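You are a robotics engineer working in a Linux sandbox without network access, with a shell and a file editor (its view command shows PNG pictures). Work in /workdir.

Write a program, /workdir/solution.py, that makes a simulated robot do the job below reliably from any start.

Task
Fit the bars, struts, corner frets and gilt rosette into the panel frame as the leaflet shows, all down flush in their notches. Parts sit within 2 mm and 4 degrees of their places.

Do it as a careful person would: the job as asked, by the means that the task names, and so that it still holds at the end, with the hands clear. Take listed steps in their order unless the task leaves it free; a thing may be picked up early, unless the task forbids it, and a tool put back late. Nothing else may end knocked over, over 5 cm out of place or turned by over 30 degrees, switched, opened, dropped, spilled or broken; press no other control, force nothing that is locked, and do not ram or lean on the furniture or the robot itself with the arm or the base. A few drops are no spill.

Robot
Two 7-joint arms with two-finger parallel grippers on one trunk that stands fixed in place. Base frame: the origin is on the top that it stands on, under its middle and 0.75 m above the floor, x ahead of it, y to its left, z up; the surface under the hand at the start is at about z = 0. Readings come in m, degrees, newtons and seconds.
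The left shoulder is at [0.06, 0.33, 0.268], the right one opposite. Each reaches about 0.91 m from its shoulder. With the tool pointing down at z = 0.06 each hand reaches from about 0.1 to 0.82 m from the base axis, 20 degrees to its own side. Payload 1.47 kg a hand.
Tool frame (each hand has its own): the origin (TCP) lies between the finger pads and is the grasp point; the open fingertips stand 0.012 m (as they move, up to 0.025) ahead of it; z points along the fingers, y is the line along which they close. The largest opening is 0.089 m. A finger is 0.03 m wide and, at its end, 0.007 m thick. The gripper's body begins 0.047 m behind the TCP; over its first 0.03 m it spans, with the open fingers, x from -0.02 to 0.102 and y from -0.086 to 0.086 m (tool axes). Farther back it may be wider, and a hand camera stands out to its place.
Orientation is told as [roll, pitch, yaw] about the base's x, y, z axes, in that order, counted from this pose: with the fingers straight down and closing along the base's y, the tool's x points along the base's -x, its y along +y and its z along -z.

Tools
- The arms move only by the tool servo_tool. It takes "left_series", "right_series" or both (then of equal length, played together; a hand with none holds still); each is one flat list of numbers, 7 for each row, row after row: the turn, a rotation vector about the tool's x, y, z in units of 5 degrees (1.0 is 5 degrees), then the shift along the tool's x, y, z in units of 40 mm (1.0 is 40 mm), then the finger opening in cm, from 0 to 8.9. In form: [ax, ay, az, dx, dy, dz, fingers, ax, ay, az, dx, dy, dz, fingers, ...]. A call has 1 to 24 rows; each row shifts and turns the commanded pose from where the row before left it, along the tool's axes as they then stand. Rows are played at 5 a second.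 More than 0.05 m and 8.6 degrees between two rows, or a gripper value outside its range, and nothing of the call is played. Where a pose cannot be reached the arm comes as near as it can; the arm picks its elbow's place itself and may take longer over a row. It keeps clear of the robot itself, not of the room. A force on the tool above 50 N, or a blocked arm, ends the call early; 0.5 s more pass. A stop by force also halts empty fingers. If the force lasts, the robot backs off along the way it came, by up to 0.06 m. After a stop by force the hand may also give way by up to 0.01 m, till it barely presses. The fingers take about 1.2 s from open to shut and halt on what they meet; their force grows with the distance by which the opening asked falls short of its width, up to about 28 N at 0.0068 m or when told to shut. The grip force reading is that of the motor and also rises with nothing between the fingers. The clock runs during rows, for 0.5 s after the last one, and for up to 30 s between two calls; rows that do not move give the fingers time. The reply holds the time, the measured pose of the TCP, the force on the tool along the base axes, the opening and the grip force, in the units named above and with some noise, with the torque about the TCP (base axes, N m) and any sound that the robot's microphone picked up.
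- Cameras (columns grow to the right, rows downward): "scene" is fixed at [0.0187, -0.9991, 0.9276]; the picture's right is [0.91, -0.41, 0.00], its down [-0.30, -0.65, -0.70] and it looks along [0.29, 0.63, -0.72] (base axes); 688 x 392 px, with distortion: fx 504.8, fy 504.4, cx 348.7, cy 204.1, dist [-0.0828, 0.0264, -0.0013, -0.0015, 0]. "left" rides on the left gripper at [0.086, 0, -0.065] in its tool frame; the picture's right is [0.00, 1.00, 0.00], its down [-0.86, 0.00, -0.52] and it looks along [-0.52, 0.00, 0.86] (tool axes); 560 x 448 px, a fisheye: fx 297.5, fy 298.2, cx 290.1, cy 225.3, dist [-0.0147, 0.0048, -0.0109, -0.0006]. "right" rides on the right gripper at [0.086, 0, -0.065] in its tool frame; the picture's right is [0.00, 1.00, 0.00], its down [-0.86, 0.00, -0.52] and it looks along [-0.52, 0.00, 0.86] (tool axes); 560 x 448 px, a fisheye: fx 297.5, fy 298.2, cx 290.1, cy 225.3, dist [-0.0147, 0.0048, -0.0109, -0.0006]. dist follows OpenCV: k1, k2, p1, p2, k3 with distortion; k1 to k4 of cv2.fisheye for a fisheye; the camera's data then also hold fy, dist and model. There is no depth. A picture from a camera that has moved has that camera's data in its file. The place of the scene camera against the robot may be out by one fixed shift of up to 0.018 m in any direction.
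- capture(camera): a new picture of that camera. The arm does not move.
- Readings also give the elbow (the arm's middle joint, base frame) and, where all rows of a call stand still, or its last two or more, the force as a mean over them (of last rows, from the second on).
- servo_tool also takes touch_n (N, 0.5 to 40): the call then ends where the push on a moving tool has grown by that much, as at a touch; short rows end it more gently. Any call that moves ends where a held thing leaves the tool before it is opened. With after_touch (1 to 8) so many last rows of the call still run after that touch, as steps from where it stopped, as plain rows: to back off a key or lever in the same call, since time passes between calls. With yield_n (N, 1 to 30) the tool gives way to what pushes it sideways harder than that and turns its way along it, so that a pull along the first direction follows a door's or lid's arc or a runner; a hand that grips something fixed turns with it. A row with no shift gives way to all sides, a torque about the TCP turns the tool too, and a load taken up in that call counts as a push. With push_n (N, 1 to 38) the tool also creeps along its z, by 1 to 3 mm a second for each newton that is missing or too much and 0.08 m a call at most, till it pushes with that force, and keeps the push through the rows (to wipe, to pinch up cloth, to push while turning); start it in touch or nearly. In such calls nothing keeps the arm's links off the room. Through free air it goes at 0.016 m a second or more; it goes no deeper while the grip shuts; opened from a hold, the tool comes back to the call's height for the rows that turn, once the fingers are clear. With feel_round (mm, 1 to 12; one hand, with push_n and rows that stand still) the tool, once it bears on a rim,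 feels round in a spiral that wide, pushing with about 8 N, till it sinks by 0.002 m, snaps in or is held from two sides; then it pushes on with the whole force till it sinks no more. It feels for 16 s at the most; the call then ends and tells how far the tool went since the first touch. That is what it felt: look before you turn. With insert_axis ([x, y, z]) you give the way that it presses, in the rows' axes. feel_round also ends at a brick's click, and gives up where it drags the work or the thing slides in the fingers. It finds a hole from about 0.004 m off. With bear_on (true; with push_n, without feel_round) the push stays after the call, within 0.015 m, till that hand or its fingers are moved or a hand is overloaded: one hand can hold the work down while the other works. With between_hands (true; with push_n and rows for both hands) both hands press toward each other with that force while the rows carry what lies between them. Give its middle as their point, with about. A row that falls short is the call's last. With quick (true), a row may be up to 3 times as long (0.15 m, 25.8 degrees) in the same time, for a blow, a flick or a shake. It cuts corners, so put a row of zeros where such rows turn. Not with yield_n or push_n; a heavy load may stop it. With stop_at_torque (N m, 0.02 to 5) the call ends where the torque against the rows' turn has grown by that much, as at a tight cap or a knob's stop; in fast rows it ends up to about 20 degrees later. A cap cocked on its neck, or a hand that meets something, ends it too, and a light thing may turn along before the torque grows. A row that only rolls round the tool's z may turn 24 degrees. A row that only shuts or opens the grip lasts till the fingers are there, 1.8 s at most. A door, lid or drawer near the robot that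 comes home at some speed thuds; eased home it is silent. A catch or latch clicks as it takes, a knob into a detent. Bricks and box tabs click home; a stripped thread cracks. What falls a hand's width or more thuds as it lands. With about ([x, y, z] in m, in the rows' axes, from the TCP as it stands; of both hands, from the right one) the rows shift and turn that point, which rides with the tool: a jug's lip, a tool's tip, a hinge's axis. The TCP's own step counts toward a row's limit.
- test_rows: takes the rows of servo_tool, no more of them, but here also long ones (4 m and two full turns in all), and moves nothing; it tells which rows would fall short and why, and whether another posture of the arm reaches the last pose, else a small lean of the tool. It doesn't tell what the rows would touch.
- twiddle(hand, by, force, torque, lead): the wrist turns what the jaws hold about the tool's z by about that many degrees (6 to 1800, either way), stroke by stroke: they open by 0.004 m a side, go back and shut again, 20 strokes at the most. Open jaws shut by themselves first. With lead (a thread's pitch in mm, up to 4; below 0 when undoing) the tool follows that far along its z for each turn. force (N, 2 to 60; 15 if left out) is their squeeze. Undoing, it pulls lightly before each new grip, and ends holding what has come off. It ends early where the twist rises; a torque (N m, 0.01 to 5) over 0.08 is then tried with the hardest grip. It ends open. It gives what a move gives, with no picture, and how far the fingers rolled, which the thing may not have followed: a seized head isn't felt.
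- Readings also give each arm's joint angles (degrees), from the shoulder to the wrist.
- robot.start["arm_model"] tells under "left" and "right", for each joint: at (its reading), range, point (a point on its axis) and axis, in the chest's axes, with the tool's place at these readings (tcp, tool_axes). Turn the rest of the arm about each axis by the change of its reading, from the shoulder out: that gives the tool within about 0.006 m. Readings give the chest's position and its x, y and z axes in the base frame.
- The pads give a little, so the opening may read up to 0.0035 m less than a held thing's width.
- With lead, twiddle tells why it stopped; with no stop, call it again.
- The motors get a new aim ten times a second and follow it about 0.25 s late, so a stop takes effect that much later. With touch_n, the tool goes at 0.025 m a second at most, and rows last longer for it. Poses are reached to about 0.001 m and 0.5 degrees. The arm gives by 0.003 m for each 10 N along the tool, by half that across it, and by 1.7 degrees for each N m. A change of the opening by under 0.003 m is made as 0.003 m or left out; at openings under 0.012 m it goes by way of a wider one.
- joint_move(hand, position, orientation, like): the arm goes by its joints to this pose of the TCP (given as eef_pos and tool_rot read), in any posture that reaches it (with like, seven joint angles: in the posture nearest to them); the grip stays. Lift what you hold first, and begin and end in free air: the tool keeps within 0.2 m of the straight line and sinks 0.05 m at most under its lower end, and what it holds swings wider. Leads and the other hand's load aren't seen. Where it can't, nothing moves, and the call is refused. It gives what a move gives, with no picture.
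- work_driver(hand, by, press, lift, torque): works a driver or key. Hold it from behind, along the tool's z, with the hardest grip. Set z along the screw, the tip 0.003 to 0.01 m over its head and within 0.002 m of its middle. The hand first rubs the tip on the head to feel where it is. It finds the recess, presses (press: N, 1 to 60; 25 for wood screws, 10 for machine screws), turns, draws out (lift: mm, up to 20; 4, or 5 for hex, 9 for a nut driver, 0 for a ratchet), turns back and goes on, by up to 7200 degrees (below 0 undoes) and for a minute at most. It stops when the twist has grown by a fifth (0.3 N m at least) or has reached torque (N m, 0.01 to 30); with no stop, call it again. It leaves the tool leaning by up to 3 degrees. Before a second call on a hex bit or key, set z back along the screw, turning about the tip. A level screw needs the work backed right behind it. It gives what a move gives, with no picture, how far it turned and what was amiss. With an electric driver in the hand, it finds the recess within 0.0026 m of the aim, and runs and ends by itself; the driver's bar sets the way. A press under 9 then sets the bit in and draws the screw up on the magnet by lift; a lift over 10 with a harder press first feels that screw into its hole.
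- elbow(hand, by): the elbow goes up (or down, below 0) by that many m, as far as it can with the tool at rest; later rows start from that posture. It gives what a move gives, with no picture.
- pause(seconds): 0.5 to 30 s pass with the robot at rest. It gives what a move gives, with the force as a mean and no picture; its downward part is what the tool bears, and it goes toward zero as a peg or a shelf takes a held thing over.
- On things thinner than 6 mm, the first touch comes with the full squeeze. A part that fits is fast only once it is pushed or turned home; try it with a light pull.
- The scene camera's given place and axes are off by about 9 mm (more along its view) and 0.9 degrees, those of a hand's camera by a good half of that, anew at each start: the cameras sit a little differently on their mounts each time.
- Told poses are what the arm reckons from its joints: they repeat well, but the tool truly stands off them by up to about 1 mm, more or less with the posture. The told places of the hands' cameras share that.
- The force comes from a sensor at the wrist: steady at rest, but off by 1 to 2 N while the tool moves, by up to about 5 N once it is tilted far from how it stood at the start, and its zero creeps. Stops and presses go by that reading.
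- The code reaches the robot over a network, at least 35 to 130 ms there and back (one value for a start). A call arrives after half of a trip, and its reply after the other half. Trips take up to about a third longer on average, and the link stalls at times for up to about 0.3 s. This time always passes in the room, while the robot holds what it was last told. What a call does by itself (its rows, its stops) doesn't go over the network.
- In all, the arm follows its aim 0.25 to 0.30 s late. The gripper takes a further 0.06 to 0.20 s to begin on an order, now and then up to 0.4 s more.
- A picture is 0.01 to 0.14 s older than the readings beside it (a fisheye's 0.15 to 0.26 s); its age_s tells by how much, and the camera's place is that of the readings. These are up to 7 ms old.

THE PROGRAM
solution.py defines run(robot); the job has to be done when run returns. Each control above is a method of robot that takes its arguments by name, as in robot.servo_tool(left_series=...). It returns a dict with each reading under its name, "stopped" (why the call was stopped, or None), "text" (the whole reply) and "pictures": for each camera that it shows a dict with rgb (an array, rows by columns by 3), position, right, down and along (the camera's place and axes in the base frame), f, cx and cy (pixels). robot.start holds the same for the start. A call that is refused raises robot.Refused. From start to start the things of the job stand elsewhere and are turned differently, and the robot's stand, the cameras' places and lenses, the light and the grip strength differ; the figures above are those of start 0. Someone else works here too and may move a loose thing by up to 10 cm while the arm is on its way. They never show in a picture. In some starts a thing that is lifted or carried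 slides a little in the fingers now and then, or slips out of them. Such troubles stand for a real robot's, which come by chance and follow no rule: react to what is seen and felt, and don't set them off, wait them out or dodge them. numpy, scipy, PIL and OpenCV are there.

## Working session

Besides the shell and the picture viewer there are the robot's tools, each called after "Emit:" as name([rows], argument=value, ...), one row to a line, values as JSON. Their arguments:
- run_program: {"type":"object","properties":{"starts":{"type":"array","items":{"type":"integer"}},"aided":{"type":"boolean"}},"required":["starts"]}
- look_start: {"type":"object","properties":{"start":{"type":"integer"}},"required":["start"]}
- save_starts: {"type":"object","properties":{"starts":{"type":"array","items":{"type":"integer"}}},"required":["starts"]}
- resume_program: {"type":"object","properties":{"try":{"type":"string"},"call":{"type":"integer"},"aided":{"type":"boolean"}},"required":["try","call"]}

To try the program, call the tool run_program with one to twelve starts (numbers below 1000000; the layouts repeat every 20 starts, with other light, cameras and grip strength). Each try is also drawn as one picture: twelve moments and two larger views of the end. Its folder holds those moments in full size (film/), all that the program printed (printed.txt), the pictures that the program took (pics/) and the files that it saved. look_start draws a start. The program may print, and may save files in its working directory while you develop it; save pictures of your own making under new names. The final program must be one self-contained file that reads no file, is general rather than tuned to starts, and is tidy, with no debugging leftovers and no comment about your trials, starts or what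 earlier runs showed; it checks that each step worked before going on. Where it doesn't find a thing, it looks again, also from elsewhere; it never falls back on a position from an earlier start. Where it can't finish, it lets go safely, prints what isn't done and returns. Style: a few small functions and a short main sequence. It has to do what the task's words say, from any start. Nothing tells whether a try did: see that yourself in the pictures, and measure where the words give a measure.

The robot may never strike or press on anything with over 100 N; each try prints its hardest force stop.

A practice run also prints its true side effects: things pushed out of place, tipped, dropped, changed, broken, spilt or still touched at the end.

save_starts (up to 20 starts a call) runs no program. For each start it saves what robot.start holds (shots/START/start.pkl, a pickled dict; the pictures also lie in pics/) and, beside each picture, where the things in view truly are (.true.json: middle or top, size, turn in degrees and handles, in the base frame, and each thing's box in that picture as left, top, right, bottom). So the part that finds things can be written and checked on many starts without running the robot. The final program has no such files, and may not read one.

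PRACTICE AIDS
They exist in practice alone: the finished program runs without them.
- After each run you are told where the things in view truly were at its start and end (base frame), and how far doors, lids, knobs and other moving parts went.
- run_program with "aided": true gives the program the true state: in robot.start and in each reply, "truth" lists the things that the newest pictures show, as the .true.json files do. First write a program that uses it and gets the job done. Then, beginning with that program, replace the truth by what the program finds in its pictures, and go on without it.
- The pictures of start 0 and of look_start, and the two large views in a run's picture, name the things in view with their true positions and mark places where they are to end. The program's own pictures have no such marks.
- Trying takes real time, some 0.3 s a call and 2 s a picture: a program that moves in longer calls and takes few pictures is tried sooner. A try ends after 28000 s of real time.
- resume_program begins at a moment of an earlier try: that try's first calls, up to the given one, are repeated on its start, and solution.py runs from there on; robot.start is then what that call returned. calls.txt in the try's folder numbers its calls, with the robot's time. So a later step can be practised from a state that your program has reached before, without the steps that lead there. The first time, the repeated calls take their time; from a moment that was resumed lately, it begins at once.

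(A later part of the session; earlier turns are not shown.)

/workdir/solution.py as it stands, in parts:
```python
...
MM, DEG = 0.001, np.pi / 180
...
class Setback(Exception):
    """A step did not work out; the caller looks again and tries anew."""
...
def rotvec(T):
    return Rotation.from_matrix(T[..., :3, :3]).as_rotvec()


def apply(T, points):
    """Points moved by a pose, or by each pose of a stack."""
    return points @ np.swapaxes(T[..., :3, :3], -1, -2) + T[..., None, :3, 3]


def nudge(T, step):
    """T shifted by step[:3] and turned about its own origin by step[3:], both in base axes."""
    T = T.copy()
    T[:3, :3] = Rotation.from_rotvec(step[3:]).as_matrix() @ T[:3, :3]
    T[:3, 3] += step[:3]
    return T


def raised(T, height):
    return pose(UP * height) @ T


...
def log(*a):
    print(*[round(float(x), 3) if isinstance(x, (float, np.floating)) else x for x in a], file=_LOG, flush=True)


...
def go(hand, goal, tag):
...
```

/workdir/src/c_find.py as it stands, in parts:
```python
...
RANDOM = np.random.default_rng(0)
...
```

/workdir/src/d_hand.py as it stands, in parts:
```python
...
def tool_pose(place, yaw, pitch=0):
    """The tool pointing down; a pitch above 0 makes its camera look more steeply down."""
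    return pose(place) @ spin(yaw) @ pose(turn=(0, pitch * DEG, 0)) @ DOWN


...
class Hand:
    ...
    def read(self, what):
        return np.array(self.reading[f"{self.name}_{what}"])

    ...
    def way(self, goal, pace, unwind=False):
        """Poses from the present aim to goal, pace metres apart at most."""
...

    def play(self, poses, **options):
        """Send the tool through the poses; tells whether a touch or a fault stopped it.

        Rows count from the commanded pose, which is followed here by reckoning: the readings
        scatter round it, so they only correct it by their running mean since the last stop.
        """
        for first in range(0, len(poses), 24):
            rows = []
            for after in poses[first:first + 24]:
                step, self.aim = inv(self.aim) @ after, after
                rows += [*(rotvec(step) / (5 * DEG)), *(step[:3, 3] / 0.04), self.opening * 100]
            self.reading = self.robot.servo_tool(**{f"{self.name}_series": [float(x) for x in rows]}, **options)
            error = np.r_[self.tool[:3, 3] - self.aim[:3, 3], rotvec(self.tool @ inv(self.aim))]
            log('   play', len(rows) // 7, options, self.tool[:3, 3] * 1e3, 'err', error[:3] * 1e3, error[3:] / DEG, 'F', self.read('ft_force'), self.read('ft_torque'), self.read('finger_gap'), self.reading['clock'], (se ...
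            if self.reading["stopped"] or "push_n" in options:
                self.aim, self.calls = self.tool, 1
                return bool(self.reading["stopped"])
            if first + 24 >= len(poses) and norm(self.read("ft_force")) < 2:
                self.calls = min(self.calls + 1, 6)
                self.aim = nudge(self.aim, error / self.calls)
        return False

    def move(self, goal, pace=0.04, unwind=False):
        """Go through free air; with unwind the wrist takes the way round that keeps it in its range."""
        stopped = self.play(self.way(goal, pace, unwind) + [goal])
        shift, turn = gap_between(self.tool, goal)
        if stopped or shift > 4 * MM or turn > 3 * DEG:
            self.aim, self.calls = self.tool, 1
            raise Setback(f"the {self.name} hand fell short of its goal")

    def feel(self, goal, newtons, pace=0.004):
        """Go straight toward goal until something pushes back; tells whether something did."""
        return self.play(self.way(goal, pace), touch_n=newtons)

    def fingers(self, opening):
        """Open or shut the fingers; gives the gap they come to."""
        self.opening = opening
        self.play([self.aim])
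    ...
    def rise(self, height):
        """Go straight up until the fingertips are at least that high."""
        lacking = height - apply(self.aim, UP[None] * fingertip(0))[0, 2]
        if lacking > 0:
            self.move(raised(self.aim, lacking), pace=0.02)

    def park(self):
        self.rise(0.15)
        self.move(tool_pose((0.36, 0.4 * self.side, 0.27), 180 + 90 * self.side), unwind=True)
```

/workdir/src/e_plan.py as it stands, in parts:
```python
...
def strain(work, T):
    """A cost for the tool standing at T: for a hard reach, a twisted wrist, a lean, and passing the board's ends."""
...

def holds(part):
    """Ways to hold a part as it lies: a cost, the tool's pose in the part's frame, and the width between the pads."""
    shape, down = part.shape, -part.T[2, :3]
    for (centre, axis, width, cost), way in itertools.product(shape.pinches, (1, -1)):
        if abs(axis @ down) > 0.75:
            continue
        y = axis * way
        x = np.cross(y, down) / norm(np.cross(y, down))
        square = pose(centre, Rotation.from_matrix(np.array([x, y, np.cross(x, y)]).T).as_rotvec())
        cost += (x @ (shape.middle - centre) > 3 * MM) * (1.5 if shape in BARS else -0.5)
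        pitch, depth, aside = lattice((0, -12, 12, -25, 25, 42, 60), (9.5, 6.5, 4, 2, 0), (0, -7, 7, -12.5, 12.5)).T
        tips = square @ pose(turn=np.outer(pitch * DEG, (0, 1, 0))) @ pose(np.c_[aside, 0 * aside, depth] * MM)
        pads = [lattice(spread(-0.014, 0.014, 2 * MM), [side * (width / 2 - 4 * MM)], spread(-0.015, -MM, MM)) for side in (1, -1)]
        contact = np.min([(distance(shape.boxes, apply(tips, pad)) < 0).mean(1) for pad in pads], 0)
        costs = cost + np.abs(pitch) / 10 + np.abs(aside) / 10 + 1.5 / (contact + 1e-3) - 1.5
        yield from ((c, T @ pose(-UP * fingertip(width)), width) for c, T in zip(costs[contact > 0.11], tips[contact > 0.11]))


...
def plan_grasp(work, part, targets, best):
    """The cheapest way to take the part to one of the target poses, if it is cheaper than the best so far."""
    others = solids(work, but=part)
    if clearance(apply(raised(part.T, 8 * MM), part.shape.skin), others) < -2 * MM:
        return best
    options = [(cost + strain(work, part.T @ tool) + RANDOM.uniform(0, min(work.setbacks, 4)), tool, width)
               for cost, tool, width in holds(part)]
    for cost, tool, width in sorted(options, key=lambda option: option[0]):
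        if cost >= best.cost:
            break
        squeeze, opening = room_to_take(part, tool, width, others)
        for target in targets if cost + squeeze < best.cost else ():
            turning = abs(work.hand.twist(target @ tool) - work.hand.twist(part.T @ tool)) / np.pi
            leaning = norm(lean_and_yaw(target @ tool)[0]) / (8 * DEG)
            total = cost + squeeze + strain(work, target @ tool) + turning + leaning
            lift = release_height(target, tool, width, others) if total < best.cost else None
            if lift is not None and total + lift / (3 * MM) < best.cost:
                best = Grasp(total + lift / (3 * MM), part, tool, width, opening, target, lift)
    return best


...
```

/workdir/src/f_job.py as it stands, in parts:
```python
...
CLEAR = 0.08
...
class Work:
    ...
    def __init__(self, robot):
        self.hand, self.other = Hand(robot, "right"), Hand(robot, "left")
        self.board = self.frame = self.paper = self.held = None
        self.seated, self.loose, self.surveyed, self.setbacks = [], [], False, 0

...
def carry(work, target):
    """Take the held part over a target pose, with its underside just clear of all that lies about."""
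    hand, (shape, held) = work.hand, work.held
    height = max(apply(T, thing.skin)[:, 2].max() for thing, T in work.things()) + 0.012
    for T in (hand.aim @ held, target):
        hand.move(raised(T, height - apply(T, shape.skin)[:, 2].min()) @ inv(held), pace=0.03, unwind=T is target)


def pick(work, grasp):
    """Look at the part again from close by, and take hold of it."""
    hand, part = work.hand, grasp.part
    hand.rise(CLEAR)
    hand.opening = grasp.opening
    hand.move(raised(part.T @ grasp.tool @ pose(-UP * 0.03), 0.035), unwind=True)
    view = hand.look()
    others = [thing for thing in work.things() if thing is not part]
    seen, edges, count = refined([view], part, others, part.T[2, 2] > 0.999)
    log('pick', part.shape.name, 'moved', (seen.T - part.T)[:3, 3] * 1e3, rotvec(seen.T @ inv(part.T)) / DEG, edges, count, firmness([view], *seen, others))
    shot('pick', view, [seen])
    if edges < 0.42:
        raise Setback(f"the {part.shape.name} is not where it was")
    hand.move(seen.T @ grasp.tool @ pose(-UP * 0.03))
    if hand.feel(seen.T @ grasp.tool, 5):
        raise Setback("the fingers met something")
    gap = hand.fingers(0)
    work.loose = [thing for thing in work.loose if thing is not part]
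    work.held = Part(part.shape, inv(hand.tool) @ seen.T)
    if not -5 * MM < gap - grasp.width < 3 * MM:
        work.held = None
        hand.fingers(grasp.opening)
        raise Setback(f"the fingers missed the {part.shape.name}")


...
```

```bash
cd /workdir; python3 - <<'EOF'
import re
p='src/d_hand.py'; s=open(p).read()
a=s.index('    def play(self'); b=s.index('    def feel(self')
s=s[:a]+'''    def play(self, poses, **options):
        """Send the tool through the poses; tells whether it was stopped or fell short.

        Rows count from the commanded pose, which is followed here by reckoning: the readings
        scatter round it, so they only correct it by their running mean since the last stop.
        """
        for first in range(0, len(poses), 24):
            rows = []
            for after in poses[first:first + 24]:
                step, self.aim = inv(self.aim) @ after, after
                rows += [*(rotvec(step) / (5 * DEG)), *(step[:3, 3] / 0.04), self.opening * 100]
            self.reading = self.robot.servo_tool(**{f"{self.name}_series": [float(x) for x in rows]}, **options)
            error = np.r_[self.tool[:3, 3] - self.aim[:3, 3], rotvec(self.tool @ inv(self.aim))]
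            free = norm(self.read("ft_force")) < 2
            log('   play', len(rows) // 7, options, self.tool[:3, 3] * 1e3, 'err', error[:3] * 1e3, error[3:] / DEG, 'F', self.read('ft_force'), self.read('ft_torque'), self.read('finger_gap'), self.reading['clock'], 'q', self.read('joint angles').astype(int), 'ez', self.read('elbow')[2], (self.reading['stopped'] or '')[:90], [l for l in self.reading['text'].split('\\n') if not l.startswith(('left_', 'right_', 'chest', 'clock', 'stopped'))] or '')
            if self.reading["stopped"] or norm(error[:3]) > (4 if free else 8) * MM or norm(error[3:]) > 3 * DEG:
                self.aim, self.calls = self.tool, 1
                return True
        if free:
            self.calls = min(self.calls + 1, 6)
            self.aim = nudge(self.aim, error / self.calls)
        return False

    def move(self, goal, pace=0.04, unwind=False):
        """Go straight to goal through free air."""
        if self.play(self.way(goal, pace, unwind) + [goal]):
            raise Setback(f"the {self.name} hand was stopped on its way")

    def travel(self, goal, pace=0.04):
        """Move with the wrist turning the way that keeps it in its range; the elbow sags with that and is put up again."""
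        self.move(goal, pace, unwind=True)
        if abs(self.read("joint angles")[2]) > 15:
            self.reading = self.robot.elbow(hand=self.name, by=0.3)
            log('   elbow', (self.tool - self.aim)[:3, 3] * 1e3, 'q', self.read('joint angles').astype(int), 'ez', self.read('elbow')[2], self.reading['stopped'])

'''+s[b:]
s=s.replace("self.move(tool_pose((0.36, 0.4 * self.side, 0.27), 180 + 90 * self.side), unwind=True)","self.travel(tool_pose((0.36, 0.4 * self.side, 0.27), 180 + 90 * self.side))")
open(p,'w').write(s)

p='src/f_job.py'; s=open(p).read()
s=re.sub(r"hand\.move\((.*), unwind=True\)", r"hand.travel(\1)", s)
s=s.replace('''    for T in (hand.aim @ held, target):
        hand.move(raised(T, height - apply(T, shape.skin)[:, 2].min()) @ inv(held), pace=0.03, unwind=T is target)
''','''    for go, T in ((hand.move, hand.aim @ held), (hand.travel, target)):
        go(raised(T, height - apply(T, shape.skin)[:, 2].min()) @ inv(held), pace=0.03)
''')
s=s.replace("self.seated, self.loose, self.surveyed, self.setbacks = [], [], False, 0","self.seated, self.loose, self.tried, self.surveyed, self.setbacks = [], [], [], False, 0")
s=s.replace('''    hand.rise(CLEAR)
    hand.opening = grasp.opening
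''','''    work.tried.append(part.T @ grasp.tool)
    hand.rise(CLEAR)
    hand.opening = grasp.opening
''')
open(p,'w').write(s)

p='src/e_plan.py'; s=open(p).read()
s=s.replace('''    options = [(cost + strain(work, part.T @ tool) + RANDOM.uniform(0, min(work.setbacks, 4)), tool, width)
               for cost, tool, width in holds(part)]
''','''    options = [(cost + strain(work, part.T @ tool) + staleness(work, part.T @ tool), tool, width)
               for cost, tool, width in holds(part)]
''')
s=s.replace('''def holds(part):''','''def staleness(work, T):
    """A cost for a grasp like those that were tried before."""
    return sum(3 * max(1 - norm(T[:3, 3] - old[:3, 3]) / 0.03 - norm(T[:3, :3] - old[:3, :3]), 0) for old in work.tried)


def holds(part):''')
open(p,'w').write(s)
EOF
sh mk.sh; grep -n "unwind" solution.py; cat src/c_find.py; sed -n 60,200p src/b_view.py
```

```text
1093 solution.py
593:    def way(self, goal, pace, unwind=False):
597:        if unwind:
628:    def move(self, goal, pace=0.04, unwind=False):
630:        if self.play(self.way(goal, pace, unwind) + [goal]):
635:        self.move(goal, pace, unwind=True)


# ---------------------------------------------------------------- finding parts

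RANDOM = np.random.default_rng(0)


def paper_colour(view, frame):
    cells = lattice(spread(-0.1, 0.1, 0.008), spread(-0.1, 0.1, 0.008), [-0.009])
    colours = sample(view.image, view.pixel(apply(frame, cells)))
    return np.median(colours[colours[:, 1] >= np.percentile(colours[:, 1], 70)], 0)


def woodiness(view, paper):
    """Per pixel: 1 for red wood or gold, -1 for anything else, 0 where unsure."""
    red, green, blue = 2 * np.log(cv2.GaussianBlur(view.image, (0, 0), 0.8) / paper).transpose(2, 0, 1)
    redder = (red - green) / np.interp(green, [-2.5, -1, 0], [0.4, 0.2, 0.08]) - 1
    golden = np.min([green - blue - 0.4, red - green + 0.1, green + 1.3], 0) / 0.3
    return (np.interp(np.maximum(redder, golden), [-1, 0, 0.4], [-1, 0, 1]) * view.clear).astype(np.float32)


def explain(views, part):
    """Take a known thing out of the views' wood maps."""
    for view in views:
        taken = cv2.dilate(view.outline(part.shape.boxes, part.T).astype(np.uint8), np.ones((3, 3))) > 0
        view.wood[taken & ((view.wood < 0) if part.shape is FRAME else (view.wood > 0))] = 0


def cover(views, shape, poses, count=np.positive):
    """For each pose, the wood maps summed over the area that the shape would show."""
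    points, total = apply(poses, shape.skin), 0
    for view in views:
        rays = apply(inv(poses), view.T[None, :3, 3])[:, 0] - shape.middle
        facing = np.maximum(rays / norm(rays, axis=1, keepdims=True) @ shape.normals.T, 0)
        total = total + (facing * count(sample(view.wood, view.pixel(points)))).sum(1)
    return total * (points[..., 2].min(1) > -4 * MM)


def ground(work, points):
    """Height of the table, board or paper under points."""
    on_board, on_paper = [(np.abs((points - T[:3, 3]) @ T[:3, :2]) < size).all(-1)
                          for T, size in ((work.board, (0.165, 0.39)), (work.frame, 0.11))]
    return 0.012 * on_board + 0.004 * on_paper


def climb(work, views, shape, spot, flat):
    """Poses of the shape through a spot that cover the most wood, by random climbing; the best first."""
    count, middle = 400 if flat else 900, shape.middle
    turns = UP * RANDOM.uniform(-np.pi, np.pi, (count, 1)) if flat else Rotation.random(count, RANDOM).as_rotvec()
    poses = pose(spot, turns) @ pose(-shape.skin[RANDOM.integers(len(shape.skin), size=count)])
    if flat:
        poses[:, 2, 3] = ground(work, apply(poses, middle[None])[:, 0]) + 9 * MM
    spans = shape.skin.var(0)
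    freedom = np.r_[(spans / 0.006 ** 2) ** 0.25, 1 / np.sqrt(spans.sum() - spans)] * ([1, 1, 0, 0, 0, 1] if flat else 1)
    scores = cover(views, shape, poses)
    for size in np.geomspace(5 * MM, 0.8 * MM, 30 if flat else 70):
        best = np.argsort(-scores)[:max(int(count * (size / (10 * MM)) ** 2), 16)]
        poses, scores = poses[best], scores[best]
        steps = RANDOM.uniform(-1, 1, (len(poses), 6)) ** 5 * 4 * size * freedom
        trials = poses @ pose(middle + steps[:, :3], steps[:, 3:]) @ pose(-middle)
        gains = cover(views, shape, trials) - scores
        poses[gains > 0], scores = trials[gains > 0], scores + np.maximum(gains, 0)
    return poses[np.argsort(-scores)]


def distinct(shape, poses, count):
    """The first few poses that differ clearly from each other."""
    kept = []
    for T in poses:
        if all(distance(shape.boxes, apply(inv(other) @ T, shape.skin)).max() > 4 * MM for other in kept):
            kept.append(T)
    return kept[:count]


def refined(views, part, others, flat):
    """The part fitted to its edges; a flat one only slides and turns about the vertical."""
    others, T = [o for o in others if norm(o.T[:3, 3] - part.T[:3, 3]) < 0.25], part.T
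    sigma = np.r_[[2 * MM] * 3, [6 * DEG] * 3] * ([1, 1, 1e-3, 1e-4, 1e-4, 1] if flat else 1)
    for reaches in ((5, 4, 3), (3, 2)):
        T = fit(views, part.shape, T, sigma, reaches, others)
    return Part(part.shape, T), *support(views, part.shape, T, others)


def at_rest(work, part):
    """Whether a part can lie so: on the table in front of the leaflet, on the board or on things there."""
    points = apply(part.T, part.shape.skin)
    middle = points.mean(0)
    if any(np.mean(distance(shape.boxes, apply(inv(T), points)) < MM) > 0.5 for shape, T in work.things()):
        return False
    low = points[:, 2].min() < (0.037 if ground(work, middle) else 0.004) and middle[2] < 0.06
    return low and middle[0] < work.board[0, 3] + 0.2


def guesses(work, views, spot, flat):
    """Parts that could be the wood at a spot, along with those that look much like them."""
    parts = [Part(shape, T) for shape in ORDER for T in distinct(shape, climb(work, views, shape, spot, flat), 2)]
    areas = np.array([cover(views, shape, T[None])[0] for shape, T in parts])
    parts = [part for part, area in zip(parts, areas) if area > 0.75 * areas.max()]
    parts += [Part(other, T) for shape, T in parts if shape in BARS for other in BARS if other is not shape]
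    return parts if flat else [Part(shape, T @ over) for shape, T in parts for over in shape.overturns]


def identify(work, views, spot):
    """The part that best explains the wood at a spot, or None. Flat and upright is the likeliest."""
    best = 0, None, 0
    for flat in (True, False):
        for guess in guesses(work, views, spot, flat):
            part, edges, count = refined(views, guess, work.things(), flat)
            wood, whole = [cover(views, part.shape, part.T[None], way)[0] for way in (np.positive, np.abs)]
            merit = ((edges - 0.3) * count + wood / 60e-6) * (1 if flat else 0.85) * (1 if part.T[2, 2] > 0.7 else 0.93)
            if DEBUG: print('   ', flat, part.shape.name, part.T[:3, 3] * 1e3, part.T[2, :3], round(wood * 1e6), round(wood / (whole + 1e-9), 2), round(edges, 2), count, round(merit))
            if wood > max(1.7 - 2 * edges, 0.25) * whole and edges > 0.42 and merit > best[0] and at_rest(work, part):
                best = merit, part, edges
        if best[2] > 0.55 and best[1].T[2, 3] > 0.018:
            break
    if best[1]: log('   found', best[1].shape.name, best[1].T[:3, 3] * 1e3, best[1].T[2, :3], best[2])
    return best[1]


def find_loose(work, views):
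    """Note the parts that the views show, apart from the seated ones."""
    work.loose = []
    for view in views:
        view.wood = woodiness(view, work.paper)
    for thing in work.things():
        explain(views, thing)
    cells = lattice(spread(-0.28, 0.195, 5 * MM), spread(-0.13, 0.56, 5 * MM) * work.hand.side, [-0.015, -0.005, 0.005, 0.015])
    cells = apply(work.board, cells)
    pixels = [view.pixel(cells) for view in views]
    ranges = np.array([norm(cells - v.T[:3, 3], axis=1) + 9 * (sample(v.clear, p) < 1) for v, p in zip(views, pixels)])
    used = (ranges <= np.sort(ranges, 0)[5]) & (ranges < 9)
    untried = used.sum(0) >= 2
    for _ in range(35):
        votes = sum(sample(cv2.GaussianBlur(v.wood, (0, 0), 2), p) * u for v, p, u in zip(views, pixels, used))
        votes *= untried / (used.sum(0) + 0.5)
        best = votes.argmax()
        if votes[best] < 0.45:
            break
        if DEBUG: print('spot', cells[best] * 1e3, votes[best], np.nonzero(used[:, best])[0])
        part = identify(work, [view for view, u in zip(views, used[:, best]) if u], cells[best])
        if part:
            work.loose.append(part)
            explain(views, part)
        untried &= norm((cells - cells[best])[:, :2], axis=1) > (0.005 if part else 0.025)

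    def outline(self, boxes, T):
        """The pixels that boxes at pose T cover."""
        mask = np.zeros(self.image.shape[:2], np.uint8)
        for low, high in boxes:
            long = np.argmax(high - low)
            cuts = np.linspace(low[long], high[long], 2 + int((high - low)[long] / 0.02))
            for piece in zip(cuts, cuts[1:]):
                corners = lattice(*[piece if k == long else (low[k], high[k]) for k in range(3)])
                hull = cv2.convexHull((self.pixel(apply(T, corners)) * 16).astype(np.int32))
                cv2.fillConvexPoly(mask, hull, 1, shift=4)
        return mask > 0

    def flat(self, image, corner, size, step):
        """The picture as a map [x, y] of the level plane through corner."""
        cells = lattice(np.arange(size[0]), np.arange(size[1]), [0]).reshape(*size, 3)
        return sample(image, self.pixel(corner + cells * step))


# ---------------------------------------------------------------- fitting edges

def measure(view, shape, T, reach, others=()):
    """Seek the shape's visible edges within reach pixels of where pose T puts them.

    Gives the edge points, the pixels that each moves across its edge per metre of shift,
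    the offsets found in pixels, and how distinct each find is (0 to 1).
    """
    points = apply(T, shape.edges[:, 0])
    along, outward = shape.edges[:, 1] @ T[:3, :3].T, shape.edges[:, 2] @ T[:3, :3].T
    seen = np.nonzero(sample(view.clear, view.pixel(points)) > 0.99)[0]
    for other, at in [(shape, T), *others]:
        seen = seen[~hidden(other.boxes, at, view.T[:3, 3], points[seen] + 0.2 * MM * outward[seen])]
    if not len(seen):
        return np.zeros((0, 3)), np.zeros((0, 3)), np.zeros(0), np.zeros(0)
    points, pixels = points[seen], view.pixel(points[seen])
    slope = np.stack([(view.pixel(points + 1e-5 * axis) - pixels) / 1e-5 for axis in np.eye(3)], -1)
    tangent = np.einsum("nij,nj->ni", slope, along[seen])
    tangent /= norm(tangent, axis=1, keepdims=True)
    normal = tangent[:, ::-1] * [1, -1]
    steps = np.arange(-reach - 1.5, reach + 1.6, 0.5)
    strip = normal[:, None, None] * steps[:, None, None] + tangent[:, None, None] * np.arange(-2, 3)[:, None]
    profile = sample(view.image, pixels[:, None, None] + strip).mean(2)
    slope, jump = np.einsum("ni,nij->nj", normal, slope), profile[:, 4:] - profile[:, :-4]
    change, boldness = norm(jump, axis=-1), 0.5
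    if shape is PAPER:
        inward = np.sign(np.sum(slope * outward[seen], axis=1, keepdims=True))
        change, boldness = np.maximum(jump.sum(-1) * inward, 0), 2
    before, here, after, steps = change[:, :-2], change[:, 1:-1], change[:, 2:], steps[3:-3]
    merit = (here >= before) * (here > after) * here ** boldness * np.exp(-0.7 * (steps / reach) ** 2)
    best = np.arange(len(merit)), merit.argmax(1)
    before, here, after = before[best], here[best], after[best]
    offset = steps[best[1]] + 0.25 * np.clip((before - after) / np.minimum(before - 2 * here + after, -1e-6), -1, 1)
    weight = (merit[best] > 0) * here ** 2 / (here ** 2 + 15 ** 2)
    return points, slope, offset, weight


def levers(points, slope, centre):
    """Pixels of edge movement per shift and per turn about centre."""
    return np.c_[slope, np.cross(points - centre, slope)]


def robust_step(A, offset, weight, so_far, sigma, reach):
    """Least squares that sheds outliers and keeps so_far + step within about sigma of zero."""
    step, stiffness = np.zeros(A.shape[1]), 1 / np.square(sigma)
    for slack in (1.0, 0.7, 0.5, 0.33, 0.33):
        w = 0.3 * weight / (1 + ((offset - A @ step) / (slack * reach)) ** 2) ** 2
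        step = np.linalg.solve(A.T @ (A * w[:, None]) + np.diag(stiffness), A.T @ (w * offset) - stiffness * so_far)
    return step


def fit(views, shape, T, sigma, reaches, others=(), axes=np.eye(3)):
    """Refine pose T on the edges in the views; sigma is its freedom along and about the axes."""
    basis, total, start = np.kron(np.eye(2), axes), np.zeros(6), T
    for reach in reaches:
        points, slope, offset, weight = map(np.concatenate, zip(*[measure(v, shape, T, reach, others) for v in views]))
        total += robust_step(levers(points, slope, T[:3, 3]) @ basis, offset, weight, total, sigma, reach)
        T = nudge(start, basis @ total)
    return T


def support(views, shape, T, others=()):
    """The share of the visible edges that the pictures show where pose T puts them, and their number."""
    _, _, offset, weight = map(np.concatenate, zip(*[measure(v, shape, T, 2.5, others) for v in views]))
    return np.sum(weight * np.exp(-0.5 * offset ** 2)) / max(len(weight), 1), len(weight)


def firmness(views, shape, T, others=()):
    """The support of the edges along the shape's x and of those along its y."""
    _, slope, offset, weight = map(np.concatenate, zip(*[measure(v, shape, T, 2.5, others) for v in views]))
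    across = np.abs(slope @ T[:3, :2]).argmax(1)
    return [(round(float(np.sum((weight * np.exp(-0.5 * offset ** 2))[across == k]) / max((across == k).sum(), 1)), 2), int((across == k).sum())) for k in (0, 1)]


def fit_mount(views, shape, frame, mount, reaches, seated):
    """Refine the camera's offset and the frame's pose together; each view may stray a little."""
    sigma = [0.008] * 3 + [0.01] * 3 + [0.02, 0.02, 1e-5, 1e-5, 1e-5, 0.1] + ([4e-4] * 3 + [1e-3] * 3) * len(views)
    total = np.r_[mount, np.zeros(len(sigma) - 6)]
    start = frame = levelled(frame, FRAME_HEIGHT)
    for reach in reaches:
        blocks = []
        for k, view in enumerate(views, 2):
            view.mount(total[:6])
            view.T = nudge(view.T, total[6 * k:6 * k + 6])
            points, slope, offset, weight = measure(view, shape, frame, reach, [(s, frame @ T) for s, T in seated])
            A = np.zeros((len(points), len(total)))
            A[:, 6 * k:6 * k + 6] = by_camera = -levers(points, slope, view.T[:3, 3])
            A[:, :6] = by_camera @ np.kron(np.eye(2), view.T[:3, :3])
            A[:, 6:12] = levers(points, slope, frame[:3, 3])
            blocks.append((A, offset, weight))
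        total += robust_step(*map(np.concatenate, zip(*blocks)), total, sigma, reach)
        frame = nudge(start, total[6:12])
    return levelled(frame, FRAME_HEIGHT), total[:6]


def spot_frame(view):
    """Rough pose of the frame, a pale square in a dark rim, or None."""
    step, size = 3 * MM, (261, 261)
    corner = np.r_[view.T[:2, 3] - 0.39, 0.02]
    shade = 2 * np.log(view.flat(view.image.mean(2), corner, size, step) + 1)
    clear = view.flat(view.clear, corner, size, step)
    cells = lattice(np.arange(-60, 61), np.arange(-60, 61), [0]) * step
    best = 0.3, None
    for turn in range(-45, 45, 3):
        sides = []
        for side in range(4):
            x, y = apply(spin(-turn - 90 * side), cells).T[:2].reshape(2, 121, 121)
            bands = [((abs(x - at) < 0.007) & (abs(y) < 0.1)).astype(np.float32) for at in (0.095, 0.119)]
            pale, dark = [cv2.filter2D(shade * clear, -1, b) / (cv2.filter2D(clear, -1, b) + 3) for b in bands]
            sides.append(pale - dark)
        contrast = np.min(sides, 0)
        cell = np.unravel_index(contrast.argmax(), size)
        if contrast[cell] > best[0]:
            best = contrast[cell], pose([*(corner[:2] + np.array(cell) * step), FRAME_HEIGHT]) @ spin(turn)
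    return best[1]
```

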